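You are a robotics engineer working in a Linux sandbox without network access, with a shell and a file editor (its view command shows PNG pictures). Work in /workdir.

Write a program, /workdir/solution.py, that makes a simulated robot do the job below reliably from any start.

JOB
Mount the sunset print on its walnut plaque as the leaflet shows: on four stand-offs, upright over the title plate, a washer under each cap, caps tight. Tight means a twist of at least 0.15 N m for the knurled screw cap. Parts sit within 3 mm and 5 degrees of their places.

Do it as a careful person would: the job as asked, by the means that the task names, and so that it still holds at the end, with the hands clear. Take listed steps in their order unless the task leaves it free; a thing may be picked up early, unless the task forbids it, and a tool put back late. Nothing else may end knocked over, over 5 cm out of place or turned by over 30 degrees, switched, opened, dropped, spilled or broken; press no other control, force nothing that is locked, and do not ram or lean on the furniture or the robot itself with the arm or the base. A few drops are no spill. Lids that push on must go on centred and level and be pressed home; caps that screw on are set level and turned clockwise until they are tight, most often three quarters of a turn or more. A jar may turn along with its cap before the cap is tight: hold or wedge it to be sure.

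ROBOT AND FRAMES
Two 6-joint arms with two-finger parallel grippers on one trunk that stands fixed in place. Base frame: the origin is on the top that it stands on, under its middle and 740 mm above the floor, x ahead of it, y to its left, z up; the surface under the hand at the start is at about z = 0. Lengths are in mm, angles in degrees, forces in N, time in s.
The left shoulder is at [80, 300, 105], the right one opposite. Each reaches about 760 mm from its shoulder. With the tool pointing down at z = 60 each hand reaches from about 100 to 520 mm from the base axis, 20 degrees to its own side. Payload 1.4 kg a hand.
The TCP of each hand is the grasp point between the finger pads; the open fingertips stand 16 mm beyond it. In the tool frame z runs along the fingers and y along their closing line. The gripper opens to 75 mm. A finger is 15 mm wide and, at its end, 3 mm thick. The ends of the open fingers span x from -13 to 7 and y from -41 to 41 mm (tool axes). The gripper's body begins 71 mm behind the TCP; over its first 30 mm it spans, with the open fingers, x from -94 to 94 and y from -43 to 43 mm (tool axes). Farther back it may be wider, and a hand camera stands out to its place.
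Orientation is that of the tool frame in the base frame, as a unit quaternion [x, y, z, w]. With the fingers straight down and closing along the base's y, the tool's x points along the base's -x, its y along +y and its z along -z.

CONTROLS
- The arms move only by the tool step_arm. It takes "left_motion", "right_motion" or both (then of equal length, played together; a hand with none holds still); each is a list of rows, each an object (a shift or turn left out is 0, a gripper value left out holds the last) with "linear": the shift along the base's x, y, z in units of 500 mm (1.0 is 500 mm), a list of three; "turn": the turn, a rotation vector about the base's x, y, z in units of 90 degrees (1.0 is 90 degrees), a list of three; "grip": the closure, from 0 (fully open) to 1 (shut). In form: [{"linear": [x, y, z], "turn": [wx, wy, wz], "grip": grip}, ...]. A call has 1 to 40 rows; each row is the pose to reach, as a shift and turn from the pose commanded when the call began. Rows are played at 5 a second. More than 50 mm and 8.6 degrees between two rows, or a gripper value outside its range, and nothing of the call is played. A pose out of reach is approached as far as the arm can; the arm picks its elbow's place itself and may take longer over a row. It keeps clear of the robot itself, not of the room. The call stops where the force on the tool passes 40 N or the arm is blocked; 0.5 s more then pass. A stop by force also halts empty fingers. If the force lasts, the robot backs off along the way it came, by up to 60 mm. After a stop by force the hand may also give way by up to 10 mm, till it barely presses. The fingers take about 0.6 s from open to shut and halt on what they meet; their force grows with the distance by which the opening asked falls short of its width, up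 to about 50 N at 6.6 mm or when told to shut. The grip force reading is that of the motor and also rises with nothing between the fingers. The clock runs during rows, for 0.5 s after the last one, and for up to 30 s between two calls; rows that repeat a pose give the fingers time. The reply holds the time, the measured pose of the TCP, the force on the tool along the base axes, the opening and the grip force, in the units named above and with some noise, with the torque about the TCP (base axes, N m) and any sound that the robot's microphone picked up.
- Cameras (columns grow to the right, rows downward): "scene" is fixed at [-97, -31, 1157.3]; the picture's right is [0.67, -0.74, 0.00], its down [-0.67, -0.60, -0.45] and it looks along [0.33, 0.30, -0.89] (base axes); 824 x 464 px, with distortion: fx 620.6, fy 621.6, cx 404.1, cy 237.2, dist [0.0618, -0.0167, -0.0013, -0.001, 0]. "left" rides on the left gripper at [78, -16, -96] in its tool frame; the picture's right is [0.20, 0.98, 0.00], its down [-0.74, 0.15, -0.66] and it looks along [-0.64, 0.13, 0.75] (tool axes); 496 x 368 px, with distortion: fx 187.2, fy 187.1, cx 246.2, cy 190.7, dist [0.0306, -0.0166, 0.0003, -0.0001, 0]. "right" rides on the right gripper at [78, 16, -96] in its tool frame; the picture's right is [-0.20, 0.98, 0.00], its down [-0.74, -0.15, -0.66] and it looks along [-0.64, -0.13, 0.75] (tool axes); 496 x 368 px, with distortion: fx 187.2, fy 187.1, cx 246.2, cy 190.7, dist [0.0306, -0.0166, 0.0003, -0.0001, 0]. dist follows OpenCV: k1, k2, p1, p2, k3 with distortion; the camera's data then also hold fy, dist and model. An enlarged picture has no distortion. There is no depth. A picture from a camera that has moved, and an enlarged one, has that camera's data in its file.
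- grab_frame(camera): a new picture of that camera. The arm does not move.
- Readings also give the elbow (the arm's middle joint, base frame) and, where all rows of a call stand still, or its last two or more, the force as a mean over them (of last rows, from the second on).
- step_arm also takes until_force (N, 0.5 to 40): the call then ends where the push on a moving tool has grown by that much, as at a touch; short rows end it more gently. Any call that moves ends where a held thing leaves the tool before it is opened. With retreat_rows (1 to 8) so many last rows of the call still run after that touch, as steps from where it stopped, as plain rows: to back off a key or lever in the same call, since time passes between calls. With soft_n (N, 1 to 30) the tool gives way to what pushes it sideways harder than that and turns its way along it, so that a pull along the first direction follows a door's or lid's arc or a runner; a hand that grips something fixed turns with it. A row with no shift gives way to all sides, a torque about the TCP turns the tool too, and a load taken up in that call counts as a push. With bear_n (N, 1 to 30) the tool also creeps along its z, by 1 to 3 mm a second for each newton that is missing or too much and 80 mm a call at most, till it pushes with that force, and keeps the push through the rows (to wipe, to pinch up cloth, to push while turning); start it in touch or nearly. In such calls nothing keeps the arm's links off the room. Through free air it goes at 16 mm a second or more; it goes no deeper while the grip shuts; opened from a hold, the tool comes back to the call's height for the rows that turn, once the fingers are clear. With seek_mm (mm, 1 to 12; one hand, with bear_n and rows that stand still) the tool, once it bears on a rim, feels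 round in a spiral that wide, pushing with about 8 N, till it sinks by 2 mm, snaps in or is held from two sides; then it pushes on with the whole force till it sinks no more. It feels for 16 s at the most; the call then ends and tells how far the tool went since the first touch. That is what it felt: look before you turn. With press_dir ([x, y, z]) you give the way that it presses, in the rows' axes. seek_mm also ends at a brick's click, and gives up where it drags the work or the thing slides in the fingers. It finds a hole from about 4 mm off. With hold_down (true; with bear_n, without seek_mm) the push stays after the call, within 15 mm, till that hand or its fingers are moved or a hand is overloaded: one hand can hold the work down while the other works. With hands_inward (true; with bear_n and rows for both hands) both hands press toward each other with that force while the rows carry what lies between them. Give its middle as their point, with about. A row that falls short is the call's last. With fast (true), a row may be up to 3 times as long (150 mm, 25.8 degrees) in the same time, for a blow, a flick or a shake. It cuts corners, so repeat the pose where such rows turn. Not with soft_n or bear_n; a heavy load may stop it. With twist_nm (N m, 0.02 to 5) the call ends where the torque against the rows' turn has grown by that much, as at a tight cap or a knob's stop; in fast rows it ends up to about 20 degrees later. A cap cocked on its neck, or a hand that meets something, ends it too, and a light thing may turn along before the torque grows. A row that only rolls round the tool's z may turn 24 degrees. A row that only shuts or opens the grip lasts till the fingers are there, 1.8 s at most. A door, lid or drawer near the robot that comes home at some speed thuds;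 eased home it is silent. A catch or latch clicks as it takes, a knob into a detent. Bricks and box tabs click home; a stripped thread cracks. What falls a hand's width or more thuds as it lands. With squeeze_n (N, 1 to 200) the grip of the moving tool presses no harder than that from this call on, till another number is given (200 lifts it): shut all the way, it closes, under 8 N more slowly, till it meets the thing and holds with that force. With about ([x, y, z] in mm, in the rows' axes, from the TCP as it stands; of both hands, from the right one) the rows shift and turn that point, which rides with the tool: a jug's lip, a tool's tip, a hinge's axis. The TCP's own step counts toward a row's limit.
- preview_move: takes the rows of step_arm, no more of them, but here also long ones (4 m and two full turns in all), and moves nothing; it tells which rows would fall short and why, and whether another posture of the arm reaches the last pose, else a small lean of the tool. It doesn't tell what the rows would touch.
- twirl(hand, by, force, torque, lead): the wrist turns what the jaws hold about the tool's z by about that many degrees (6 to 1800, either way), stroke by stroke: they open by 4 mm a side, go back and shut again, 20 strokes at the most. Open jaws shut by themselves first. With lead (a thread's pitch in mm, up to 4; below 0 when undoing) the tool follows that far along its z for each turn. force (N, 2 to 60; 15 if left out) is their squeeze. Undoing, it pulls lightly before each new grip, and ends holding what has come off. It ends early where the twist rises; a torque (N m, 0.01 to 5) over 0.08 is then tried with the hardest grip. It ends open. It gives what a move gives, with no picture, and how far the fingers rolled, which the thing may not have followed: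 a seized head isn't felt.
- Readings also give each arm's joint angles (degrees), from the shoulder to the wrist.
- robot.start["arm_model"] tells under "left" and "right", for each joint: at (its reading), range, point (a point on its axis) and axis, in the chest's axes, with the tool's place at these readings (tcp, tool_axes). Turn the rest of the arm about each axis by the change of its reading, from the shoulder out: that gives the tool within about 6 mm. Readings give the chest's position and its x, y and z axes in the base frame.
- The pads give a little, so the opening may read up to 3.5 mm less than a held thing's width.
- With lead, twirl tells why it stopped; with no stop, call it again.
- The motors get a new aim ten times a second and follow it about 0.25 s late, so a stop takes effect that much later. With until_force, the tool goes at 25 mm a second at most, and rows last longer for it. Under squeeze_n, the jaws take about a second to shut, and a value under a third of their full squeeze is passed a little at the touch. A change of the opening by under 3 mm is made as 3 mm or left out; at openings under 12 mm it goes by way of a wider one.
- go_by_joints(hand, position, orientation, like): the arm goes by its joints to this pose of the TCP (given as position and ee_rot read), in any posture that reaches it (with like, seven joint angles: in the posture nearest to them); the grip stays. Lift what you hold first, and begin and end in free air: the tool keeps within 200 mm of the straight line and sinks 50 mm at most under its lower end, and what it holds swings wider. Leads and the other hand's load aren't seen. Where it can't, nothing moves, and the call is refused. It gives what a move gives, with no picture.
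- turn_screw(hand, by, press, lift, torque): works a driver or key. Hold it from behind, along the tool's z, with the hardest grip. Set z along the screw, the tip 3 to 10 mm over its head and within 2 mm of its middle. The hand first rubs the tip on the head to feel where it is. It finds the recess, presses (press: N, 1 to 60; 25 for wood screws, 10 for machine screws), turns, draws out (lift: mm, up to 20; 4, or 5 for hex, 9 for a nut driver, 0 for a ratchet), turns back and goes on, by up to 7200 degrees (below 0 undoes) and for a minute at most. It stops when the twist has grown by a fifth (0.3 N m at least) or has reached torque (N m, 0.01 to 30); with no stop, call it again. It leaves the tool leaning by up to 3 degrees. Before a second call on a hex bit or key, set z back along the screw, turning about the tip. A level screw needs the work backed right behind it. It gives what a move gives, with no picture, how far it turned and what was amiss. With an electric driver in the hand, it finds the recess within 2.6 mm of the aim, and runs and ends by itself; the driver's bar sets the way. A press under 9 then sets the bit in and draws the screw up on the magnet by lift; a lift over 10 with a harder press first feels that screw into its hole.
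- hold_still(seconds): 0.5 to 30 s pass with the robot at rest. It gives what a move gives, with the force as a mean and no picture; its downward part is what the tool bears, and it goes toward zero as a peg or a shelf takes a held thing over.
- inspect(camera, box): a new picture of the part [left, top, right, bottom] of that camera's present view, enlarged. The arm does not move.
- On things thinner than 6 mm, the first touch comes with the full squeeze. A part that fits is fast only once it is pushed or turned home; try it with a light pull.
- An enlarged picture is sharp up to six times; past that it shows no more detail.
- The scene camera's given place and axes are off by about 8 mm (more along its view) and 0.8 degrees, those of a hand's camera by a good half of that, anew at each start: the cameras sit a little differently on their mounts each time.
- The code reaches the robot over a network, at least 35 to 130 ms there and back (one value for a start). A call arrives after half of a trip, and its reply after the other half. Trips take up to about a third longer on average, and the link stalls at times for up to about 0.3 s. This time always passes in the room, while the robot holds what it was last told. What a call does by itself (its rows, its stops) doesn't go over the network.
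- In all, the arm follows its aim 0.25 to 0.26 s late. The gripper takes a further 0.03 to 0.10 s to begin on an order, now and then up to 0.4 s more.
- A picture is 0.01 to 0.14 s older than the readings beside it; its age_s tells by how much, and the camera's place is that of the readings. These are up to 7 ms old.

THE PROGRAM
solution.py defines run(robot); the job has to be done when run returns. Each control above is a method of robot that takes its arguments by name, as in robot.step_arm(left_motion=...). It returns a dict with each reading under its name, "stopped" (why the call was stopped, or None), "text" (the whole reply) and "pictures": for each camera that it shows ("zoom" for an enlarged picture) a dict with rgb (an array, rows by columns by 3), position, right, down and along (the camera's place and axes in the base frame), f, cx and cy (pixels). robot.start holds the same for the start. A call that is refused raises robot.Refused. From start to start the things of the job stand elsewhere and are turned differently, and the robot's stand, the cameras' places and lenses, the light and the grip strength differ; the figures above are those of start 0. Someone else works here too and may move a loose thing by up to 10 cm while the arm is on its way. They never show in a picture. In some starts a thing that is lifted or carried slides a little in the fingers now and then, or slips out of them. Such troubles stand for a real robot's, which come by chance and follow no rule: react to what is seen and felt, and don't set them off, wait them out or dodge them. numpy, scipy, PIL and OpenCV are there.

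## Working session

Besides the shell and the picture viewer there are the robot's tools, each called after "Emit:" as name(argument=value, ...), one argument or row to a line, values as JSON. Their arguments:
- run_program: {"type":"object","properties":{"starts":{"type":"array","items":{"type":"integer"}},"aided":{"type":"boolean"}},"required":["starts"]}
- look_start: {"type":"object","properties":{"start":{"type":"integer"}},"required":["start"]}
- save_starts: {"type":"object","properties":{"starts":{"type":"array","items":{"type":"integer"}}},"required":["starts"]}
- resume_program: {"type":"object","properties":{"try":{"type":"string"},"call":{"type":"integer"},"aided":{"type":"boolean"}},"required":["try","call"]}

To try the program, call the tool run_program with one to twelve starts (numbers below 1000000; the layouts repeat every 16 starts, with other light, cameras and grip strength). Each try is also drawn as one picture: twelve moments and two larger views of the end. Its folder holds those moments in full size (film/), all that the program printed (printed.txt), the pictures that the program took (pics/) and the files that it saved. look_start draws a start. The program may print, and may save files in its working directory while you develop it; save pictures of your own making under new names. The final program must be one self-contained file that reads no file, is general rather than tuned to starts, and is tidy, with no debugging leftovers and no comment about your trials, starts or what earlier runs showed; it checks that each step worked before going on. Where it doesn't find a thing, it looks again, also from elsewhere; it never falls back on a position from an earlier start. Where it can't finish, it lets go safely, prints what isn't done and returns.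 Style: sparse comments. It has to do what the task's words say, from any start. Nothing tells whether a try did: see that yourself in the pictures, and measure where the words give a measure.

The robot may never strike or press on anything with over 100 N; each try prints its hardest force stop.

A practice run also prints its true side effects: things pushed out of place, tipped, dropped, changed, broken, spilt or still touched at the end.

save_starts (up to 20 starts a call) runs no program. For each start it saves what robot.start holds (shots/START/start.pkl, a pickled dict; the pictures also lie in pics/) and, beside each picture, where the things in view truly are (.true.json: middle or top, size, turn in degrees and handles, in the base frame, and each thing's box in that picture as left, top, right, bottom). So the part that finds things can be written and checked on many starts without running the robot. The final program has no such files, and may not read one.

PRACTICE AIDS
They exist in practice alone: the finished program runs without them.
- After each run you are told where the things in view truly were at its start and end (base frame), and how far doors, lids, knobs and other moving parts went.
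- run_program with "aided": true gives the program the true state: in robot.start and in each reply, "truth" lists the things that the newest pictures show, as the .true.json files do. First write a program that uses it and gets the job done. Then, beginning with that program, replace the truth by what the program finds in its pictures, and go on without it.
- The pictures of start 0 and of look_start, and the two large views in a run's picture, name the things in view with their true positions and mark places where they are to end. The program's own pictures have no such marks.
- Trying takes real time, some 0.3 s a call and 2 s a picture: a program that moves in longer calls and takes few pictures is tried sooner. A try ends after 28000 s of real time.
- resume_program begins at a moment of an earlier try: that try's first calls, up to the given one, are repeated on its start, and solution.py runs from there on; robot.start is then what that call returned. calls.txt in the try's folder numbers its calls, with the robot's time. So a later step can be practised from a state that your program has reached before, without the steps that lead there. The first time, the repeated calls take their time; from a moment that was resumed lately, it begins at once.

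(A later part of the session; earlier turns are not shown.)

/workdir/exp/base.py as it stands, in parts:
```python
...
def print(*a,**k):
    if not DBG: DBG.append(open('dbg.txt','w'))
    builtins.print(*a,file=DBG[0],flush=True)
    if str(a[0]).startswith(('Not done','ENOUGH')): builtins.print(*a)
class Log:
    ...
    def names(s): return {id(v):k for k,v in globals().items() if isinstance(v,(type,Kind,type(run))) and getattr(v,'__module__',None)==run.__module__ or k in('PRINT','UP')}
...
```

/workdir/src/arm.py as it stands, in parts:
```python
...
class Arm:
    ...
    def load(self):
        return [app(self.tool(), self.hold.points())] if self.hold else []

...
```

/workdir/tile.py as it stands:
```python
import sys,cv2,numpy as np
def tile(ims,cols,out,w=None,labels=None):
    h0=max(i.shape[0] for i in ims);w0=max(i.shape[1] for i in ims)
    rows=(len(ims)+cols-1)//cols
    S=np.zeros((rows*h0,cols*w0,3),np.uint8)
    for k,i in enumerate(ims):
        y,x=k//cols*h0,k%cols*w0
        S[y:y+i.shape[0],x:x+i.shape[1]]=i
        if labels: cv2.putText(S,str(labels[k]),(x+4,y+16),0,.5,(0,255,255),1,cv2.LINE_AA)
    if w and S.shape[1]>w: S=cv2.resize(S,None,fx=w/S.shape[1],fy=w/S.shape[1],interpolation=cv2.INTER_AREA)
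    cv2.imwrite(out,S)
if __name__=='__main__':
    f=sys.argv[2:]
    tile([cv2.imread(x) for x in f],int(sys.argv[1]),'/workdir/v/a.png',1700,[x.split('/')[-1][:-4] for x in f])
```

```bash
cd /workdir && for s in 33 40 41 43 44 46; do echo "#### $s"; sed -n '/== Mounting/,$p' runs/024_start$s/dbg.txt | cut -c1-200 | head -40; done
```

```text
#### 33
== Mounting call 152 cpu 21 real 5.4
print plan ('l', 1, 0, 15, 1) 4.5
  print seen [None, (np.float64(0.84), 78)] [-0.43  0.34  0.    0.    0.    0.05]
  shut 0.3 58/45 [-0.34 -1.45 -1.39  1.25  0.88 -0.74] [-1.6 -0.6 -1.9]
      sheet 0.91 184 [ 1.76 -0.51 -1.87 -1.01 -0.48  0.7 ]
    sheet [ 1.34  1.29 -0.12  0.6  -0.96  0.47] vis 0.95
  onward inf 3.1 3.1 (('r', 2, 20, 0, 1), array([400.,   0., 210.]), -128)
      sheet 0.92 187 [-1.16 -3.43  2.06  1.57 -0.07 -0.56]
    sheet [ 2.6   2.17  0.04 -0.04 -0.19  0.17] vis 0.96
  shut 0.3 58/44 [ 0.56  0.31 -1.34 -1.19 -0.79 -0.56] [-2.2 -3.2  0.1]
      sheet 0.91 183 [ 0.23  3.53  8.73 -0.75 -0.62  0.34]
    sheet [-4.65 -1.93  0.13  0.83 -0.4  -0.08] vis 0.95
  onward 1.8 4.8 1.8 None
      sheet 0.98 159 [ 4.41  0.86 -8.08 -1.63 -0.16 -0.47]
    sheet [-6.24 -2.23  0.06  0.02 -1.31  0.81] vis 0.78
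  lay tilt 14.0 [-0.75 -0.04  0.    0.    0.    0.3 ]
SETBACK there is no place to look from ['step', 'lay', 'perch', 'regard']
SETBACK the print cannot be pushed into place ['step', 'nudge', 'best_push']
print plan ('r', 2, 0, -15, 1) 2.6
  shut 0.3 58/41 [ 0.48 -2.08 -1.62  1.15 -0.52  0.59] [-0.4 -2.5 -2.2]
      sheet 0.99 158 [-5.27  2.04 -3.14 -1.07 -0.81  0.33]
    sheet [-4.31 -3.49  0.    0.34 -1.22  0.27] vis 0.76
  onward 1.6 4.6 1.6 None
      sheet 0.99 157 [-1.73  0.13  0.62  0.04  0.01  0.2 ]
    sheet [-4.42 -3.85  0.02  0.37 -1.19  0.38] vis 0.76
  lay tilt 14.0 [ 0.18 -0.24  0.    0.    0.   -0.06]
SETBACK there is no place to look from ['step', 'lay', 'perch', 'regard']
SETBACK the print cannot be pushed into place ['step', 'nudge', 'best_push']
print plan ('r', 2, 0, -15, 1) 2.7
  shut 0.3 58/40 [ 0.38  2.04 -1.59  0.96  1.14 -0.67] [-3.2 -5.8  2.1]
      sheet 1.00 158 [-5.76  1.88 -3.06 -1.03 -0.69  0.64]
    sheet [-4.33 -3.49 -0.    0.32 -1.14  0.59] vis 0.75
  onward 1.6 4.7 1.6 None
      sheet 0.99 158 [ 0.28  0.14  0.31  0.13 -0.09 -0.01]
    sheet [-4.32 -3.26  0.    0.44 -1.06  0.55] vis 0.76
  lay tilt 14.0 [ 0.04 -0.02  0.    0.    0.    0.03]
SETBACK there is no place to look from ['step', 'lay', 'perch', 'regard']
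SETBACK the print cannot be pushed into place ['step', 'nudge', 'best_push']
print plan ('r', 2, 0, -15, 1) 2.7
  shut 0.3 58/40 [ 0.33 -2.01 -0.64  0.65 -0.53  0.11] [ 0.4  0.5 -2. ]
#### 40
== Mounting call 147 cpu 17 real 4.7
print plan ('l', 1, 0, 30, 1) 6.6
  print seen [(np.float64(0.99), 94), (np.float64(0.78), 79)] [-0.77 -0.04  0.    0.    0.    0.06]
  shut 0.6 58/40 [-0.42 -0.49  0.57  0.54  2.5   0.73] [-0.7  1.6  0.8]
      sheet 0.96 93 [ 2.53 -4.84 -1.71 -0.37 -0.48  1.41]
    sheet [ 5.27  3.73 -0.11  0.49 -0.76  1.17] vis 0.60
  onward inf 2.4 2.4 (('r', 2, 0, 15, 1), array([400.,   0., 210.]), -142)
      sheet 0.00 0 [ 0.  0.  0. -0.  0.  0.]
      sheet 0.04 3 [-23.35  29.65  -0.58  -0.26   0.07   8.74]
    sheet [ 5.27  3.73 -0.11  0.49 -0.76  1.17] vis 0.43
  shut 0.6 57/44 [ 0.36  0.6  -1.18 -1.48 -0.42 -0.37] [-1.7 -3.5 -0.1]
      sheet 0.73 104 [ 4.59  1.13  8.71 -1.97  1.7  -0.26]
    sheet [-7.3  -2.42  0.23  0.92 -2.49 -0.96] vis 0.88
  onward 0.8 3.9 0.8 None
      sheet 0.90 123 [ 6.75 -3.07 -4.    0.91  0.45 -0.37]
    sheet [-5.37 -3.5   0.18  0.43 -1.59 -0.51] vis 0.85
  lay tilt 10.0 [ 0.47 -0.61  0.    0.    0.    0.27]
SETBACK there is no place to look from ['step', 'lay', 'perch', 'regard']
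SETBACK the print cannot be pushed into place ['step', 'nudge', 'best_push']
print plan ('r', 2, 20, 15, 1) 1.1
  shut 0.6 58/38 [ 0.53 -2.27  0.97 -1.1  -0.54 -0.32] [ 3.9  6.1 -2. ]
      sheet 0.95 119 [-2.96  0.69 -2.39 -1.19 -0.55 -0.45]
    sheet [-0.66 -3.73 -0.06  0.53 -1.12 -0.49] vis 0.77
  onward 0.6 3.8 0.6 None
      sheet 0.95 122 [-0.95  1.73  1.12  0.16 -0.07  0.19]
    sheet [-2.12 -3.36  0.05  0.57 -0.99 -0.39] vis 0.79
  lay tilt 6.0 [ 0.21 -0.26  0.    0.    0.   -0.  ]
SETBACK there is no place to look from ['step', 'lay', 'perch', 'regard']
SETBACK the print cannot be pushed into place ['step', 'nudge', 'best_push']
print plan ('r', 2, 20, 15, 1) 1.1
  shut 0.6 57/39 [ 0.51 -2.14 -0.8   0.44 -0.6  -0.26] [ 0.8  0.2 -2.4]
      sheet 0.94 117 [-3.81  1.63 -1.51 -1.1  -0.48  0.13]
    sheet [-1.62 -3.5   0.03  0.51 -1.05  0.09] vis 0.77
  onward 0.7 3.8 0.7 None
      sheet 0.95 122 [-0.29  0.05 -0.23 -0.05  0.06  0.04]
    sheet [-1.61 -3.67  0.02  0.46 -1.09  0.13] vis 0.79
  lay tilt 6.0 [-0.13 -0.02  0.    0.    0.   -0.07]
SETBACK there is no place to look from ['step', 'lay', 'perch', 'regard']
SETBACK the print cannot be pushed into place ['step', 'nudge', 'best_push']
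print plan ('r', 2, 20, 15, 1) 1.2
#### 41
== Mounting call 137 cpu 17 real 4.6
print plan ('l', 2, 0, 15, -1) 6.7
  print seen [None, (np.float64(0.9), 122)] [ 0.07 -0.34  0.    0.    0.   -0.04]
  shut 0.3 58/45 [ 0.21 -1.42  0.04 -0.08 -2.24 -0.2 ] [ 0.2  1.4 -0.7]
      sheet 0.36 42 [-4.44 -1.26 -2.04 -1.18  0.09  0.51]
      sheet 0.38 44 [-6.43 -3.51 -1.04 -1.18  1.22  0.42]
    sheet [0. 0. 0. 0. 0. 0.] vis 0.71
  onward inf 3.6 3.6 (('r', 0, -20, -30, 1), array([400.,   0., 210.]), 98)
      sheet 0.98 195 [-1.06 -7.16  4.26  0.46 -0.09  4.43]
    sheet [-6.4   6.16  0.55 -0.19 -0.71  4.5 ] vis 0.93
  shut 0.3 59/46 [ 0.54 -1.07  0.62 -0.16 -0.57 -0.14] [ 4.6 -1.3  0.2]
      sheet 0.94 188 [-4.26  1.22  3.31 -0.29 -1.12  0.03]
    sheet [ 2.96  0.65  0.1  -0.59  0.35 -0.11] vis 0.93
  onward 1.5 4.6 1.5 None
      sheet 1.00 120 [ 4.79 -1.47 -1.99 -0.75  0.12 -0.01]
    sheet [ 2.01 -1.17  0.1  -0.45  0.52  0.42] vis 0.59
  lay tilt 14.0 [ 0.02 -1.02  0.    0.    0.    0.05]
SETBACK there is no place to look from ['step', 'lay', 'perch', 'regard']
SETBACK the print cannot be pushed into place ['step', 'nudge', 'best_push']
print plan ('r', 0, 20, 15, 1) 1.6
  shut 0.3 59/41 [ 0.42  1.54 -0.97 -0.66 -0.55  0.12] [-3.  -6.3  1.1]
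      sheet 1.00 124 [-0.45  4.88 -3.66 -0.56 -0.99 -2.11]
    sheet [ 4.87  2.63 -0.09 -0.5   0.88 -2.02] vis 0.59
  onward 0.8 4.0 0.8 None
      sheet 1.00 123 [-1.05  1.91  0.44  0.14 -0.21  0.22]
    sheet [ 5.55  2.12 -0.05 -0.76  0.81 -1.9 ] vis 0.59
  lay tilt 6.0 [0.54 0.76 0.   0.   0.   0.23]
SETBACK there is no place to look from ['step', 'lay', 'perch', 'regard']
SETBACK the print cannot be pushed into place ['step', 'nudge', 'best_push']
print plan ('r', 0, 20, 15, 1) 2.0
  shut 0.3 59/41 [ 0.46  1.44  1.19 -0.43 -0.75  0.56] [ 1.6 -0.8  1.1]
      sheet 1.00 125 [-1.92  1.14 -2.99 -0.89 -0.97 -0.87]
    sheet [ 1.83  3.08 -0.07 -0.49  1.13 -0.85] vis 0.58
  onward 1.0 4.2 1.0 None
      sheet 1.00 122 [-0.9   0.25 -0.52 -0.06  0.04  0.17]
    sheet [ 2.11  3.59 -0.1  -0.45  1.16 -0.71] vis 0.59
  lay tilt 6.0 [0.09 0.32 0.   0.   0.   0.08]
SETBACK there is no place to look from ['step', 'lay', 'perch', 'regard']
SETBACK the print cannot be pushed into place ['step', 'nudge', 'best_push']
print plan ('r', 0, 20, 15, 1) 2.1
#### 43
== Mounting call 148 cpu 16 real 4.8
print plan ('l', 1, 0, 30, 1) 11.2
  print seen [(np.float64(0.56), 116), (np.float64(0.86), 82)] [-0.7   0.64  0.    0.    0.   -0.11]
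  shut 0.4 56/38 [-0.29 -1.13 -0.02  0.11  0.36 -0.46] [-0.1  1.3 -1.9]
      sheet 0.44 89 [ 2.45 -1.48 -1.41 -0.29  0.27  0.  ]
      sheet 0.44 89 [ 2.46 -1.48 -1.43 -0.29  0.27  0.  ]
    sheet [0. 0. 0. 0. 0. 0.] vis 0.94
  onward inf 8.1 8.1 (('r', 3, 0, -15, 1), array([280.,   0., 210.]), 172)
      sheet 0.74 149 [-0.46 -1.99  1.35  0.25  0.44 -0.24]
    sheet [-0.29  2.17  0.19 -0.23 -0.4  -0.24] vis 0.95
  shut 0.8 55/42 [ 0.42 -0.08 -1.47 -0.21 -0.92 -0.43] [-2.6 -3.8  0.1]
      sheet 0.69 138 [ 0.59  0.78  5.95 -0.61 -0.87 -0.33]
    sheet [-0.59 -2.87  0.09  0.54  0.65 -0.44] vis 0.94
  onward inf 6.5 6.5 (('l', 2, 20, 15, 1), array([400.,   0., 210.]), 120)
      sheet 0.63 126 [-2.61  0.73 -1.69 -0.06  0.13 -0.13]
    sheet [-0.35 -0.48  0.09  0.61  0.82 -0.57] vis 0.94
  shut 0.4 55/42 [-0.12  0.44 -0.93  0.97 -0.66 -0.57] [-1.2  2.5 -0.6]
      sheet 0.99 199 [-1.29  0.91 -5.1   0.89  1.94 -0.26]
    sheet [ 1.78  0.57 -0.14  1.15 -1.63 -0.35] vis 0.95
  onward inf 4.5 4.5 (('r', 0, -20, -30, -1), array([340.,   0., 210.]), 98)
      sheet 0.92 186 [ 1.02 -1.16  6.21 -0.97 -0.96  0.19]
    sheet [ 0.83 -0.95 -0.01  0.32 -0.91 -0.23] vis 0.96
  shut 0.4 55/42 [ 0.42  0.51 -1.11  1.16 -0.92  0.53] [-1.5 -2.6  0.2]
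      sheet 0.91 174 [ 2.56  1.67 -3.52 -0.59  1.12 -0.2 ]
    sheet [ 1.03 -1.68 -0.12  0.74  0.59 -0.31] vis 0.88
  onward 1.6 4.6 1.6 None
      sheet 0.93 143 [ 2.2  -0.94 -3.96 -1.02 -1.28  0.03]
    sheet [ 0.84 -2.29 -0.13 -0.29  0.93 -0.35] vis 0.72
  lay tilt 10.0 [0.29 0.4  0.   0.   0.   0.1 ]
SETBACK there is no place to look from ['step', 'lay', 'perch', 'regard']
SETBACK the print cannot be pushed into place ['step', 'nudge', 'best_push']
print plan ('r', 0, 0, 0, 1) 2.8
  shut 0.8 55/42 [ 0.41 -2.27 -0.99 -0.09 -0.39  0.58] [0.7 0.6 0.7]
      sheet 0.94 152 [-2.25  4.53 -2.21 -0.75 -0.58 -0.07]
    sheet [ 4.36  2.49 -0.01 -0.52  0.69 -0.11] vis 0.78
  onward 1.8 4.8 1.8 None
      sheet 0.94 155 [-1.35  0.22 -0.61 -0.16  0.11  0.09]
    sheet [ 4.36  2.87 -0.02 -0.43  0.82 -0.08] vis 0.80
  lay tilt 10.0 [ 0.18 -0.11  0.    0.    0.   -0.04]
SETBACK there is no place to look from ['step', 'lay', 'perch', 'regard']
#### 44
== Mounting call 132 cpu 19 real 4.4
print plan ('l', 1, 0, 15, -1) 6.2
  print seen [None, (np.float64(0.88), 95)] [-0.36  0.32  0.    0.    0.    0.01]
  shut 0.3 55/43 [-0.38 -0.7  -0.66 -1.55  0.52 -0.45] [-0.4 -0.8 -0.5]
      sheet 0.23 14 [ 2.4  -1.32 -0.84 -0.7   0.11 -0.78]
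      sheet 0.23 14 [ 2.42 -1.11 -0.92 -0.82  0.15 -0.75]
    sheet [0. 0. 0. 0. 0. 0.] vis 0.40
  onward inf 3.4 3.4 (('r', 2, -20, 0, 1), array([400.,   0., 210.]), -128)
      sheet 0.99 191 [ -3.6  -11.84   0.1    1.15  -0.02  -6.86]
    sheet [ 4.9   4.51  0.12 -0.73  0.72 -6.84] vis 0.90
  shut 0.3 57/43 [ 0.5   0.27 -1.08 -1.36 -0.69  0.18] [-2.5 -1.7  0.2]
      sheet 0.98 196 [-0.25  0.68  4.98  0.24  0.17 -0.32]
    sheet [-1.36 -1.84  0.08 -0.16 -0.04 -0.63] vis 0.94
  onward 2.0 4.3 2.0 None
      sheet 0.91 99 [-1.3   0.47 -6.26 -1.31  0.23 -0.17]
    sheet [-1.96 -2.2   0.03 -0.21 -0.64 -0.5 ] vis 0.56
  lay tilt 14.0 [0.31 0.7  0.   0.   0.   0.06]
SETBACK there is no place to look from ['step', 'lay', 'perch', 'regard']
SETBACK the print cannot be pushed into place ['step', 'nudge', 'best_push']
print plan ('r', 2, -20, -30, 1) 1.7
  shut 0.3 56/39 [ 0.51 -1.85 -0.97  0.71 -0.6   0.32] [ 1.4  0.4 -2.9]
      sheet 0.90 117 [-4.82  4.82 -2.98 -1.26  0.48 -0.8 ]
    sheet [-4.25 -5.79 -0.03 -0.53 -1.16 -0.75] vis 0.58
  onward 0.8 4.3 0.8 None
      sheet 0.91 124 [-1.    1.1  -1.67  0.19 -0.33  0.43]
    sheet [-4.57 -5.85 -0.14 -0.22 -0.88 -0.41] vis 0.61
  lay tilt 6.0 [ 0.07  0.03  0.    0.    0.   -0.07]
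SETBACK there is no place to look from ['step', 'lay', 'perch', 'regard']
SETBACK the print cannot be pushed into place ['step', 'nudge', 'best_push']
print plan ('r', 2, -20, -30, 1) 1.7
  shut 0.3 56/38 [ 0.48 -2.21 -1.23 -0.9  -0.49 -0.5 ] [ 0.3 -0.1 -2.3]
      sheet 0.89 119 [-1.81  3.1  -2.06 -0.84  0.28 -0.78]
    sheet [-2.89 -2.91 -0.04 -0.37 -0.79 -0.73] vis 0.60
  onward 0.8 4.3 0.8 None
      sheet 0.90 122 [ 0.28  1.33 -1.02  0.24 -0.21  0.35]
    sheet [-3.63 -2.48 -0.17 -0.21 -0.55 -0.4 ] vis 0.61
  lay tilt 6.0 [ 0.06 -0.05  0.    0.    0.    0.04]
SETBACK there is no place to look from ['step', 'lay', 'perch', 'regard']
SETBACK the print cannot be pushed into place ['step', 'nudge', 'best_push']
print plan ('r', 2, -20, -30, 1) 1.8
#### 46
== Mounting call 176 cpu 30 real 6.2
print plan ('l', 1, 0, 15, 1) 6.9
  print seen [(np.float64(0.86), 43), None] [-4.07 -0.13  0.    0.    0.    0.36]
  shut 0.9 51/40 [-0.4  -1.3  -0.5   0.72  0.58  0.26] [-0.4 -1.1 -1.5]
      sheet 0.87 45 [-4.06 -2.98 -3.75 -0.02  0.86  4.27]
    sheet [ 6.42 -3.93 -0.33 -0.8  -0.6   4.1 ] vis 0.33
  onward inf 5.6 5.6 (('r', 3, 0, -15, 1), array([280.,   0., 210.]), -180)
      sheet 0.86 24 [-2.24  1.26 -1.36  0.38  0.18 -2.87]
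    sheet [ 6.42 -3.93 -0.33 -0.8  -0.6   4.1 ] vis 0.15
  astray [ 0.5   0.8   1.03 -4.7   0.17  1.78]
  shut 0.6 51/39 [ 0.38  0.48 -1.37 -0.91 -0.46  0.46] [-4.3 -2.4  0.5]
      sheet 0.77 53 [ 0.85  4.75  1.07 -0.14 -2.09 -2.89]
    sheet [ 0.82 -5.48  0.05  0.11  1.25 -2.53] vis 0.43
  onward inf 3.3 3.3 (('l', 2, 20, 15, 1), array([400.,   0., 210.]), 120)
      sheet 0.65 32 [-5.11 -4.19  1.04  0.31 -0.4  -0.97]
    sheet [ 1.23 -2.44  0.07 -0.11  1.16 -3.02] vis 0.30
  shut 0.6 51/39 [-0.38  0.49 -1.06  0.67  0.89  0.42] [-2.5  1.9 -0.4]
      sheet 0.36 4 [-11.5    0.61  -2.56   0.93  -1.72  -1.03]
    sheet [0. 0. 0. 0. 0. 0.] vis 0.01
  onward 1.3 4.5 1.3 None
      sheet 0.65 78 [ 5.65 -9.16  1.33 -2.88 -2.06 -0.59]
    sheet [-3.74  8.29 -0.19  2.77  1.5  -1.17] vis 0.74
  lay tilt 10.0 [ 0.07  0.15  0.    0.    0.   -0.01]
      sheet 0.66 89 [  8.15   1.83 -18.86  36.1   -3.54   7.33]
SETBACK the print is not where it was ['step', 'lay', 'perch', 'inspect']
  found print 0.67 130 [275.64 213.43   3.16] [-0.  0.  1.]
print plan ('l', 0, -20, -60, -1) inf
SETBACK the print cannot be grasped where it lies ['step', 'take', 'first_pinch']
print plan ('l', 0, -20, -60, -1) inf
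SETBACK the print cannot be grasped where it lies ['step', 'take', 'first_pinch']
print plan ('l', 0, -20, -60, -1) inf
SETBACK the print cannot be grasped where it lies ['step', 'take', 'first_pinch']
print plan ('l', 0, -20, -60, -1) inf
SETBACK the print cannot be grasped where it lies ['step', 'take', 'first_pinch']
print plan ('l', 0, -20, -60, -1) inf
SETBACK the print cannot be grasped where it lies ['step', 'take', 'first_pinch']
print plan ('l', 0, -20, -60, -1) inf
SETBACK the print cannot be grasped where it lies ['step', 'take', 'first_pinch']
print plan ('l', 0, -20, -60, -1) inf
SETBACK the print cannot be grasped where it lies ['step', 'take', 'first_pinch']
```

```bash
cd /workdir && cat show.py; cat t1.py; cat t2.py; ls runs/024_start46 | head -30; cat res.sh; cat ed.py
```

```text
import sys
exec(open('/workdir/dev.py').read())
def keep(run): return pickle.load(open(f'/workdir/runs/{run}/keep.pkl','rb'))[0]
def pic(k,z=1.5):
    v=unstash(k);t=k['tag']
    K={'barrel':BARREL,'washer':WASHER,'cap':CAP}
    im=None
    if t in('examine','check','cap'): im=draw(v,k['T'],K[k['kind']].model,z)
    if t=='sight':
        im=draw(v,k['plaque'],lambda e,w:plaque_model(e,w,k['stack'],k['mounted']),z) if k['plaque'] is not None else draw(v,np.eye(4),lambda e,w:[],z)
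        w=v.bare();w.T=k['lens'];im=draw(w,k['H'],K[k['kind']].model,z,im,(0,0,255))
    if t=='lost': im=draw(v,k['plaque'],lambda e,w:plaque_model(e,w,k['stack'],k['mounted']),z)
    if t in('sheet','seated'):
        im=draw(v,k['P'],print_model,z)
        if k['plaque'] is not None: im=draw(v,k['plaque'],lambda e,w:plaque_model(e,w,k['stack'],False),z,im,(0,0,255))
    if im is None: im=draw(v,np.eye(4),lambda e,w:[],z)
    return im
if __name__=='__main__':
    Ks=[k for k in keep(sys.argv[1]) if k['tag'] in sys.argv[2].split(',')]
    print([(i,k['call']) for i,k in enumerate(Ks)])
    if len(sys.argv)>3:
        idx=eval('np.r_['+sys.argv[3]+']');cols=int(sys.argv[4]) if len(sys.argv)>4 else 3
        tile([pic(Ks[i]) for i in idx],cols,'/workdir/v/a.png',1700,[f"{i} {Ks[i]['tag']} {Ks[i]['call']}" for i in idx])
exec(open('dev.py').read())
import builtins
def sim(s):
    S=layout(s);S.stray=None
    for a in S.arms: a.q=a.aim=vec(-75.*a.chain.sign,-10.,98.,80.,0.,-60.*a.chain.sign);a.hold=None;a.width=22.
    t=time.time();M=Mounting(S);print('==',s,len(M.pinches),end=' ')
    def go(arm,q,tag):
        S.furnish(arm);p=None if q is None else S.room.route(arm,arm.q,q,arm.width)
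        if p is None: print('   NO PATH',tag,q is not None and S.room.clearance(arm,[q],arm.width,arm.hold))
        elif len(p)>3: print('   long',tag,np.round(p).tolist())
        if q is not None: arm.q=q
    def park(a): go(a,vec(-75.*a.chain.sign,-10.,98.,80.,0.,-60.*a.chain.sign),'park')
    p=M.first_pinch();arm=p.arm;tilt=M.tilt(p,M.lying());held,flat,back=M.lying().stations(p,tilt)
    go(arm,leaning(arm,shifted(back,45*UP)),'take');arm.q=arm.solve(shifted(held,30*UP));print('   take tilt',tilt,arm.q)
    S.things.remove(S.print)
    for _ in range(4):
        arm.hold=Sheet(M.at,arm,inv(p.T),p.spot,M.SLIP);M.pinch=p;arm.width=1.
        m=M.next_meeting()
        if not m:break
        q,P=m;go(arm,arm.solve(P@p.T),'meet');b=q.arm;b.width=38.;go(b,leaning(b,P@shifted(q.T,2*q.away)),'ready');b.q=b.solve(P@q.T)
        v=S.overhead.given.bare();S.overhead.place(v)
        print('   q5',arm.q[4].round(),b.q[4].round(),'vis',round(Sheet.visible(P,v.covered(arm_hulls(arm,arm.q,1.))),2))
        arm.hold=None;arm.width=38.;b.hold=Sheet(M.at,b,inv(q.T),q.spot,M.SLIP);arm.q=leaning(arm,shifted(P@shifted(p.T,2*p.away),45*UP));park(arm);arm,p=b,q
    lie=M.on_studs();tilt=M.tilt(p,lie);T=lie.tool(p,tilt);go(arm,arm.solve(shifted(T,35*UP)),'lay')
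    v=S.overhead.given.bare();S.overhead.place(v)
    print('   lay tilt',tilt,arm.q,'vis',round(Sheet.visible(arm.hold.pose(),v.covered(arm_hulls(arm,arm.q,1.))),2),f'{time.time()-t:.0f}s')
    arm.hold=None;P=S.plaque.pose()@pose(p=vec(0,8.7,51.3));o=''
    for pu in M.pushes:
        c=np.inf
        for a in S.arms:
            S.hand_room(a)
            for h,l in itertools.product((1,-1),(0,12,-12,24,-24)):
                T=pu.tool(P,h,l);c=min(c,S.strain(a,[T,shifted(T,25*UP)],34.)+(l/24)**2)
        o+=('-' if c==np.inf else str(min(9,int(c))))+' '*(pu.name[1]>.8)
    print('   pushes',o)
for s in (eval(sys.argv[1]) if len(sys.argv)>1 else range(16)): sim(s)
exec(open('dev.py').read())
import sys
run=sys.argv[1];a0,a1=int(sys.argv[2]),int(sys.argv[3])
L=pickle.load(open('runs/'+run+'/log.pkl','rb'));st=L[0]['out']
ch={s:Chain(s,st['arm_model'][s],st['chest position'][2]) for s in('left','right')}
cmd={s:ch[s].fk(ch[s].angles(st[s+'_joint angles'])) for s in ch}
for n,e in enumerate(L):
    if e['name']!='step_arm' or not e['out']: continue
    for s in ch:
        if s+'_motion' in e['args']:
            w=e['args'][s+'_motion'][-1];cmd[s]=moved(cmd[s],np.r_[vec(*w['linear'])*500,vec(*w['turn'])*90]);q=ch[s].angles(e['out'][s+'_joint angles']);a=ch[s].ik(cmd[s])
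            if a0<=n<=a1: print(n,s[0],len(e['args'][s+'_motion']),'step',(vec(*w['linear'])*500).round(1),(vec(*w['turn'])*90).round(1),w.get('grip') and round(w['grip'],2),'cmd-q',None if a is None else (a-q).round(1),'q',q.round(1),'F',e['out'][s+'_wrist_force'],'w',e['out'][s+'_width'],e['out']['stopped'],'OOR' if 'reach' in e['out']['text'] else '')
            if e['out']['stopped']: cmd[s]=ch[s].fk(q)
calls.txt
ck_0_Survey.pkl
ck_103_Hardware.pkl
ck_104_Hardware.pkl
ck_112_Hardware.pkl
ck_11_Survey.pkl
ck_126_Hardware.pkl
ck_127_Hardware.pkl
ck_130_Hardware.pkl
ck_142_Hardware.pkl
ck_153_Hardware.pkl
ck_161_Hardware.pkl
ck_175_Hardware.pkl
ck_176_Mounting.pkl
ck_188_Mounting.pkl
ck_204_Mounting.pkl
ck_218_Mounting.pkl
ck_229_Mounting.pkl
ck_22_Survey.pkl
ck_235_Mounting.pkl
ck_23_Hardware.pkl
ck_33_Hardware.pkl
ck_51_Hardware.pkl
ck_52_Hardware.pkl
ck_72_Hardware.pkl
ck_83_Hardware.pkl
ck_img0.png
ck_img1.png
ck_img10.png
ck_img11.png
#!/bin/bash
# ./res.sh RUN CALL [UNTIL]: build a solution that resumes from the checkpoint of that call
cd /workdir; f=$(ls /workdir/runs/$1/ck_$2_*.pkl | tail -1)
cat > exp/res.py <<F
UNTIL=${3:-0}
def main(r): finish(*r.restore('$f'))
F
./build.sh res; echo $f
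def sub(path, a, b, n=1):
    s=open(path).read()
    assert a in s, (path, a)
    open(path,'w').write(s.replace(a,b) if n==0 else s.replace(a,b,n))
def cut(path, a, b, new):
    s=open(path).read(); i=s.index(a); j=len(s) if b is None else s.index(b,i)
    open(path,'w').write(s[:i]+new+s[j:])
```

```bash
cd /workdir && python3 show.py 024_start46 sheet,seated 0:10 4
```

```text
[(0, 188), (1, 191), (2, 204), (3, 206), (4, 218), (5, 220), (6, 229), (7, 235), (8, 235)]Traceback (most recent call last):
  File "/workdir/show.py", line 23, in <module>
    tile([pic(Ks[i]) for i in idx],cols,'/workdir/v/a.png',1700,[f"{i} {Ks[i]['tag']} {Ks[i]['call']}" for i in idx])
              ~~^^^
IndexError: list index out of range
```

View /workdir/v/a.png

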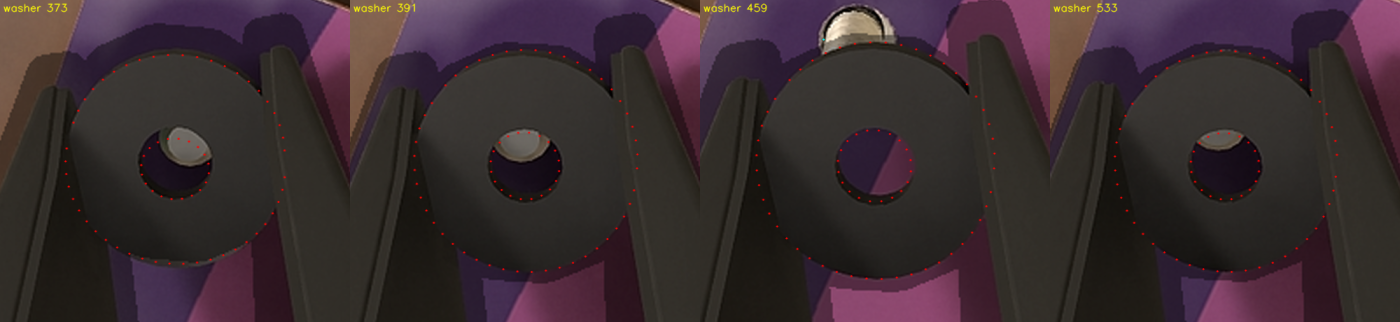

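```bash
cd /workdir && python3 show.py 024_start46 sheet,seated 0:9 3
```

```text
[(0, 188), (1, 191), (2, 204), (3, 206), (4, 218), (5, 220), (6, 229), (7, 235), (8, 235)]
```

View /workdir/v/a.png

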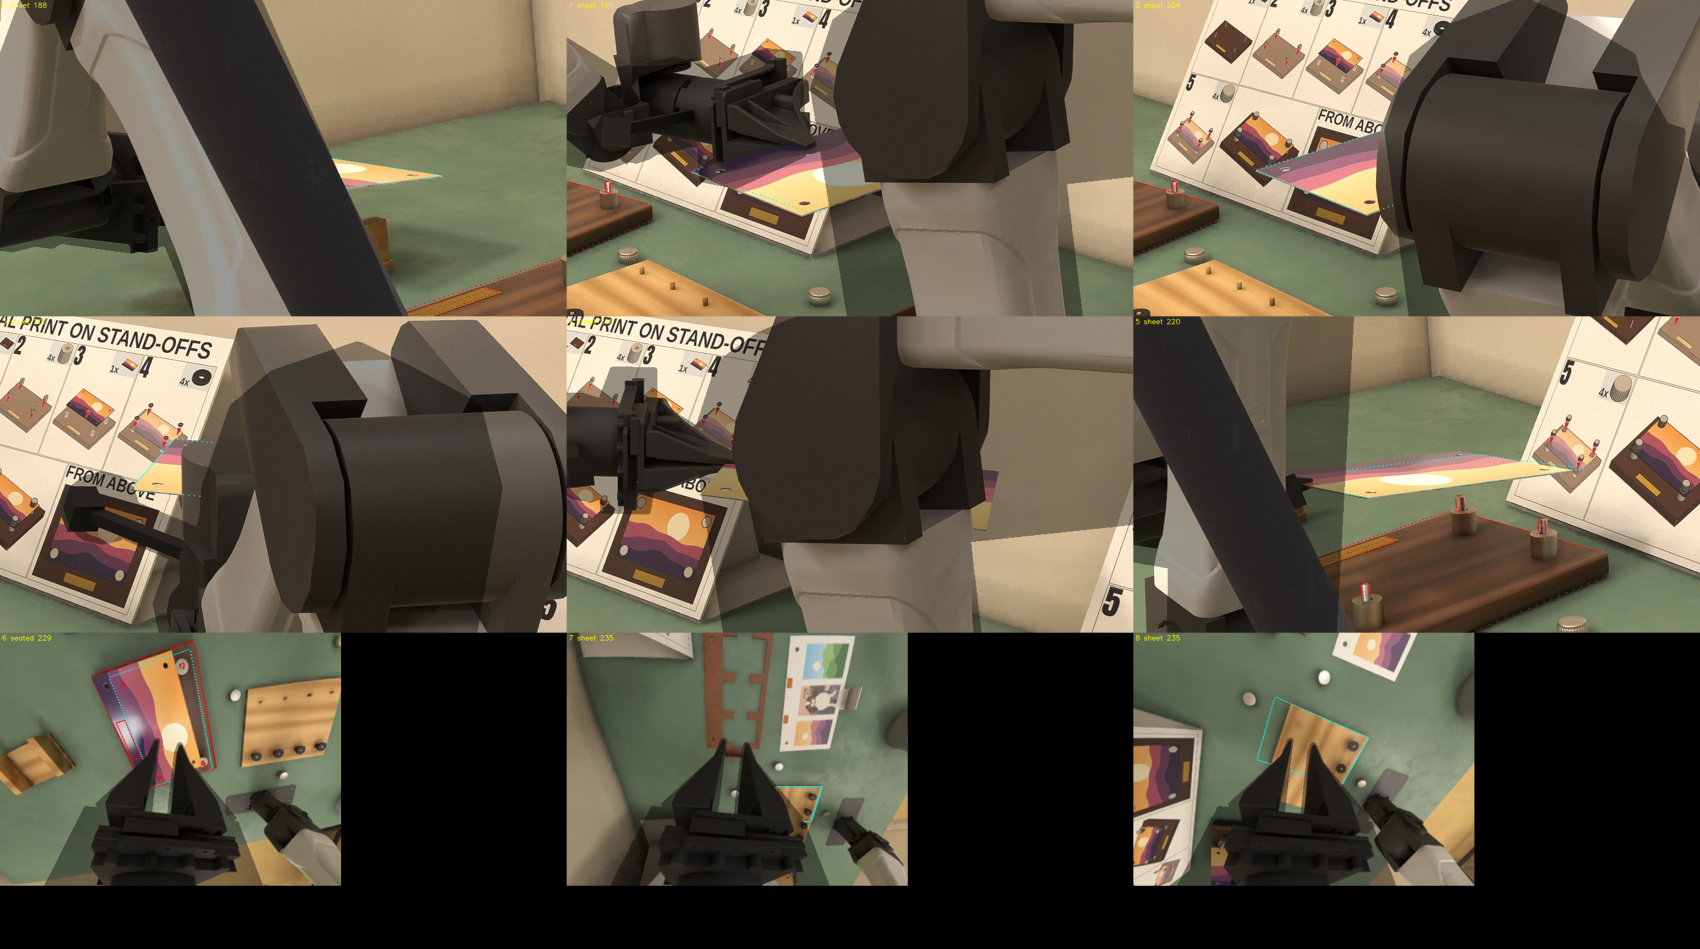

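```bash
cd /workdir && ls runs/024_start46/pics | grep png | tail -22 | tr '\n' ' '; grep -n "grab_frame\|inspect" runs/024_start46/calls.txt | tail -14 | cut -c1-150; cat src/cam.py src/edge.py
```

```text
184_left.png 185_zoom.png 193_left.png 194_zoom.png 197_left.png 198_zoom.png 201_left.png 202_zoom.png 207_zoom.png 212_left.png 213_zoom.png 220_zoom.png 224_zoom.png 239_zoom.png 241_zoom.png 254_zoom.png 257_zoom.png 258_left.png 266_left.png 269_scene.png 271_left.png 273_left.png 176:176 272.3 s inspect
180:180 282.2 s grab_frame
181:181 282.3 s inspect
188:188 293.0 s inspect
191:191 306.2 s inspect
204:204 339.0 s inspect
206:206 343.2 s inspect
218:218 373.7 s inspect
220:220 381.6 s inspect
221:221 381.7 s grab_frame
229:229 399.9 s grab_frame
231:231 406.5 s grab_frame
233:233 412.7 s grab_frame
235:235 416.2 s grab_frame


TABLE = vec(112., 126., 98.)


def soft(x, lo, hi):
    return np.clip((x - lo) / (hi - lo), 0., 1.)


def sample(img, px):
    flat = px.astype(np.float32).reshape(-1, px.shape[-2], 2)
    out = np.concatenate([cv2.remap(img, flat[i:i + 30000], None, cv2.INTER_LINEAR, borderMode=cv2.BORDER_REPLICATE)
                          for i in range(0, len(flat), 30000)])
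    return out.reshape(px.shape[:-1] + img.shape[2:])


class View:
    """A picture with its camera. T takes camera coordinates to the base frame."""

    def __init__(self, pic, gain=np.ones(3)):
        self.rgb = pic['rgb']
        self.h, self.w = self.rgb.shape[:2]
        c = self.rgb[::4, ::4].reshape(-1, 3) + 1.
        green = c[(c[:, 1] > 1.03 * c[:, 0]) & (c[:, 1] > 1.12 * c[:, 2]) & (c[:, 1] > 70)]
        self.gain = TABLE / np.median(green, 0) if len(green) > .12 * len(c) else gain
        self.img = (self.rgb * self.gain).astype(np.float32)
        self.open = np.ones((self.h, self.w), np.float32)
        u, _, v = np.linalg.svd(np.c_[pic['right'], pic['down'], pic['along']])
        self.T = pose(u @ v, pic['position'])
        self.f = vec(pic['f'], pic.get('fy', pic['f']))
        self.c = vec(pic['cx'], pic['cy'])
        self.dist = np.asarray(pic.get('dist', np.zeros(5)), float)

    def bend(self, n):
        k1, k2, p1, p2, k3 = self.dist
        x, y = n[..., 0], n[..., 1]
        r2 = np.minimum(x * x + y * y, 3.2)
        k = 1 + r2 * (k1 + r2 * (k2 + r2 * k3))
        return np.stack([x * k + 2 * p1 * x * y + p2 * (r2 + 2 * x * x),
                         y * k + p1 * (r2 + 2 * y * y) + 2 * p2 * x * y], -1)

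    def pix(self, C):
        """Pixels of points given in camera coordinates."""
        n = C[..., :2] / np.maximum(C[..., 2:], 1.)
        px = (self.bend(n) if self.dist.any() else n) * self.f + self.c
        return np.where(C[..., 2:] > 1., np.clip(px, -9000, 9000), -9000.)

    def ray(self, px):
        d = (np.asarray(px, float) - self.c) / self.f
        n = d.copy()
        for _ in range(6 if self.dist.any() else 0):
            n += d - self.bend(n)
        return np.concatenate([n, np.ones_like(n[..., :1])], -1)

    def project(self, P):
        return self.pix(app(inv(self.T), P))

    def on_plane(self, px, z):
        d = self.ray(px) @ self.T[:3, :3].T
        return self.T[:3, 3] + d * ((z - self.T[2, 3]) / d[..., 2:])

    def clear(self, px, margin=2):
        """Whether these pixels lie in the picture and are not covered."""
        inside = ((px >= margin) & (px <= vec(self.w, self.h) - 1 - margin)).all(-1)
        at = np.where(inside[..., None], px + .5, 0).astype(int)
        return inside & (self.open[at[..., 1], at[..., 0]] > 0)

    def covered(self, hulls, margin=1.5):
        """A copy that leaves out what lies behind these convex sets of points."""
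        view = copy.copy(self)
        view.open = self.open.copy()
        for C in (app(inv(self.T), hull) for hull in hulls):
            C = C[C[:, 2] > 8]
            if len(C) > 2:
                outline = cv2.convexHull(np.round(self.pix(C)).astype(np.int32))
                cv2.fillConvexPoly(view.open, outline, 0.)
                cv2.polylines(view.open, [outline], True, 0., max(1, int(2 * margin * self.f[0] / max(120., C[:, 2].mean()))))
        return view

    def bare(self):
        view = copy.copy(self)
        view.open = np.ones_like(self.open)
        return view

    def box(self, C, span):
        """The part of the picture that is span mm wide round this point (camera coordinates)."""
        half = np.clip(span / 2 * self.f[0] / C[2], self.w / 12, self.w / 2) * vec(1., self.h / self.w)
        middle = np.clip(self.pix(C), half, vec(self.w, self.h) - half)
        return [int(round(v)) for v in (*(middle - half), *(middle + half))]


class Edges:
    """Points on a thing's edges. The outside lies toward D x (line of sight); r rounds the edge."""

    def __init__(self, P, D, test, r=0., sigma=.3):
        self.P, self.test, self.r, self.sigma = np.asarray(P, float), test, r, sigma
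        self.D = np.broadcast_to(D, self.P.shape)

    def only(self, keep):
        return Edges(self.P[keep], self.D[keep], self.test, self.r, self.sigma)

    def seen_from(self, eye):
        N = unit(np.cross(self.D, eye - self.P))
        return self.P + self.r * N, N


def line(a, b, test, step=4., trim=0., **k):
    a, b = vec(*a), vec(*b)
    d = np.linalg.norm(b - a)
    s = np.linspace(trim, d - trim, max(2, int(d / step)))
    return Edges(a + s[:, None] * (b - a) / d, (b - a) / d, test, **k)


def circle(n):
    a = np.arange(n) * 2 * np.pi / n
    return np.c_[np.cos(a), np.sin(a), 0 * a]


def ring(c, radius, test, n=32, **k):
    return Edges(vec(*c) + radius * circle(n), np.cross(UP, circle(n)), test, **k)


def corners(half_x, half_y, z, y=0.):
    return vec((-half_x, y - half_y, z), (half_x, y - half_y, z), (half_x, y + half_y, z), (-half_x, y + half_y, z))


def sides(c):
    return zip(c, np.roll(c, -1, 0))


def merged(edges):
    groups = {}
    for e in edges:
        groups.setdefault((e.test, e.r, e.sigma), []).append(e)
    return [Edges(np.concatenate([e.P for e in g]), np.concatenate([e.D for e in g]), *key)
            for key, g in groups.items()]


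def probe(view, T, e, reach):
    """Looks across each edge point for the real edge. Gives model points, found pixels, normals, quality."""
    M = inv(view.T) @ T
    P, N = e.seen_from(inv(M)[:3, 3])
    px = view.pix(app(M, P))
    ok = view.clear(px, 4)
    if not ok.any():
        return None
    P, N, px = P[ok], N[ok], px[ok]
    t = unit(view.pix(app(M, P + .1 * e.D[ok])) - px + 1e-9)
    n = np.c_[t[:, 1], -t[:, 0]]
    n *= np.sign(((view.pix(app(M, P + .1 * N)) - px) * n).sum(1))[:, None]
    g, k = 4, int(2 * reach) + 1
    s = np.arange(-k - g - 1, k + g + 2) * .5
    at = px[:, None] + s[None, :, None] * n[:, None]
    prof = sum(sample(view.img, at + j * t[:, None]) for j in (-1, 0, 1)) / 3
    a, b = prof[:, :-2 * g], prof[:, 2 * g:]
    way = unit(b - a + 1e-3)
    steep = ((prof[:, g + 1:-g + 1] - prof[:, g - 1:-g - 1]) * way).sum(-1)
    good = e.test(a, b) * view.clear(at[:, g:-g])
    score = good * np.sqrt(np.maximum(steep, 0) + 1) * (1 - .3 * (s[g:-g] / s[-g]) ** 2)
    best, rows = score[:, 1:-1].argmax(1) + 1, np.arange(len(P))
    near = (best + g)[:, None] + np.arange(-g, g + 1)
    level = (prof[rows[:, None], near] * way[rows, best][:, None]).sum(-1)
    rise = np.maximum(np.diff(level, axis=1), 0) ** 2 + 1e-6
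    off = (rise * (s[near][:, 1:] - .25)).sum(1) / rise.sum(1)
    return P, px + off[:, None] * n, n, good[rows, best] * soft(steep[rows, best], 1., 5.)


def gap(A, B):
    """Shift (mm) and turn (degrees) that take pose B to pose A."""
    return np.r_[A[:3, 3] - B[:3, 3], logr(A[:3, :3] @ B[:3, :3].T)]


def moved(T, d):
    return pose(rotv(d[3:]) @ T[:3, :3], T[:3, 3] + d[:3])


def doubt(mm, deg):
    return np.diag(np.r_[np.broadcast_to(mm, 3), np.broadcast_to(deg, 3)] ** 2.)


class Fit:
    """T and cov count the prior in; info and pull are what the picture alone tells about gap(pose, T)."""

    def __init__(self, T, cov, info=np.zeros((6, 6)), pull=np.zeros(6), tally=None):
        self.T, self.cov, self.info, self.pull, self.tally = T, cov, info, pull, tally or {}

    def hits(self, *tests):
        return sum(n for t, (n, _) in self.tally.items() if not tests or t in tests)

    def share(self, *tests):
        return self.hits(*tests) / max(1, sum(n for t, (_, n) in self.tally.items() if not tests or t in tests))

    def spread(self, p):
        """Standard deviation (mm) of where a point of the model lies."""
        J = np.c_[np.eye(3), np.cross(np.eye(3), self.T[:3, :3] @ p).T * np.pi / 180]
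        return math.sqrt(np.trace(J @ self.cov @ J.T))


def track(views, model, T0, cov, reaches=(12, 6, 3, 2), start=None):
    """Fits a thing's pose to its edges. cov tells how well T0 is known (base axes)."""
    T, prior = T0 if start is None else start, np.linalg.inv(cov)
    for reach in reaches:
        found = [(v, e, *hit) for v in views for e in merged(model(app(inv(T), v.T[:3, 3]), v))
                 if len(e.P) and (hit := probe(v, T, e, reach))]
        if not found:
            return Fit(T0, cov)
        for scale in np.geomspace(max(reach / 2, 1.), max(reach / 6, .5), 5):
            H, g, tally = np.zeros((6, 6)), np.zeros(6), {}
            for v, e, P, px, n, good in found:
                lever = P @ T[:3, :3].T
                C = app(inv(v.T), lever + T[:3, 3])
                at = v.pix(C)
                res = ((px - at) * n).sum(1)
                J = np.stack([((v.pix(C + .01 * d) - at) * n).sum(1) * 100 for d in v.T[:3, :3]], 1)
                J = np.c_[J, np.cross(lever, J) * np.pi / 180]
                w = good / (1 + (res / (scale * e.sigma / .3)) ** 2) ** 2 / (2 * e.sigma) ** 2
                H += J.T @ (J * w[:, None])
                g += J.T @ (res * w)
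                hit = (good > .3) & (np.abs(res) < 4 * e.sigma)
                tally[e.test] = np.add(tally.get(e.test, 0), (hit.sum(), len(hit)))
            d = np.linalg.solve(H + prior, g + prior @ gap(T0, T))
            T = moved(T, d)
    return Fit(T, np.linalg.inv(H + prior), H, g - H @ d, tally)
```

```bash
cd /workdir && cat > t3.py <<'E'
import glob,re,cv2,os
from tile import tile
ims=[];names=[]
for s in (33,34,35,37,39,40,41,42,43,44,45,46):
    d=f'runs/024_start{s}'
    import pickle
    L=pickle.load(open(d+'/log.pkl','rb'))
    files=sorted(glob.glob(d+'/pics/*.png'),key=lambda f:int(os.path.basename(f).split('_')[0]))[3:]
    pc=[(n,e) for n,e in enumerate(L) if e['name'] in('grab_frame','inspect')]
    assert len(pc)==len(files),(len(pc),len(files))
    for (n,e),f,(n0,e0) in zip(pc[1:],files[1:],pc):
        if e['tag']=='Mounting' and e['name']=='grab_frame' and n0==n-1 and e0['name']=='inspect' and e0['args']['camera']=='scene':
            ims.append(cv2.imread(f));names.append(f'{s} {n} {os.path.basename(f)}');break
print(names)
tile(ims,4,'v/a.png',1984,names)
E
python3 t3.py
```

```text
['33 183 216_right.png', '34 189 221_right.png', '35 188 222_left.png', '37 169 198_left.png', '39 189 222_right.png', '40 183 214_right.png', '41 166 197_right.png', '42 285 322_left.png', '43 209 244_right.png', '44 166 197_right.png', '45 165 195_right.png', '46 221 258_left.png']
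```

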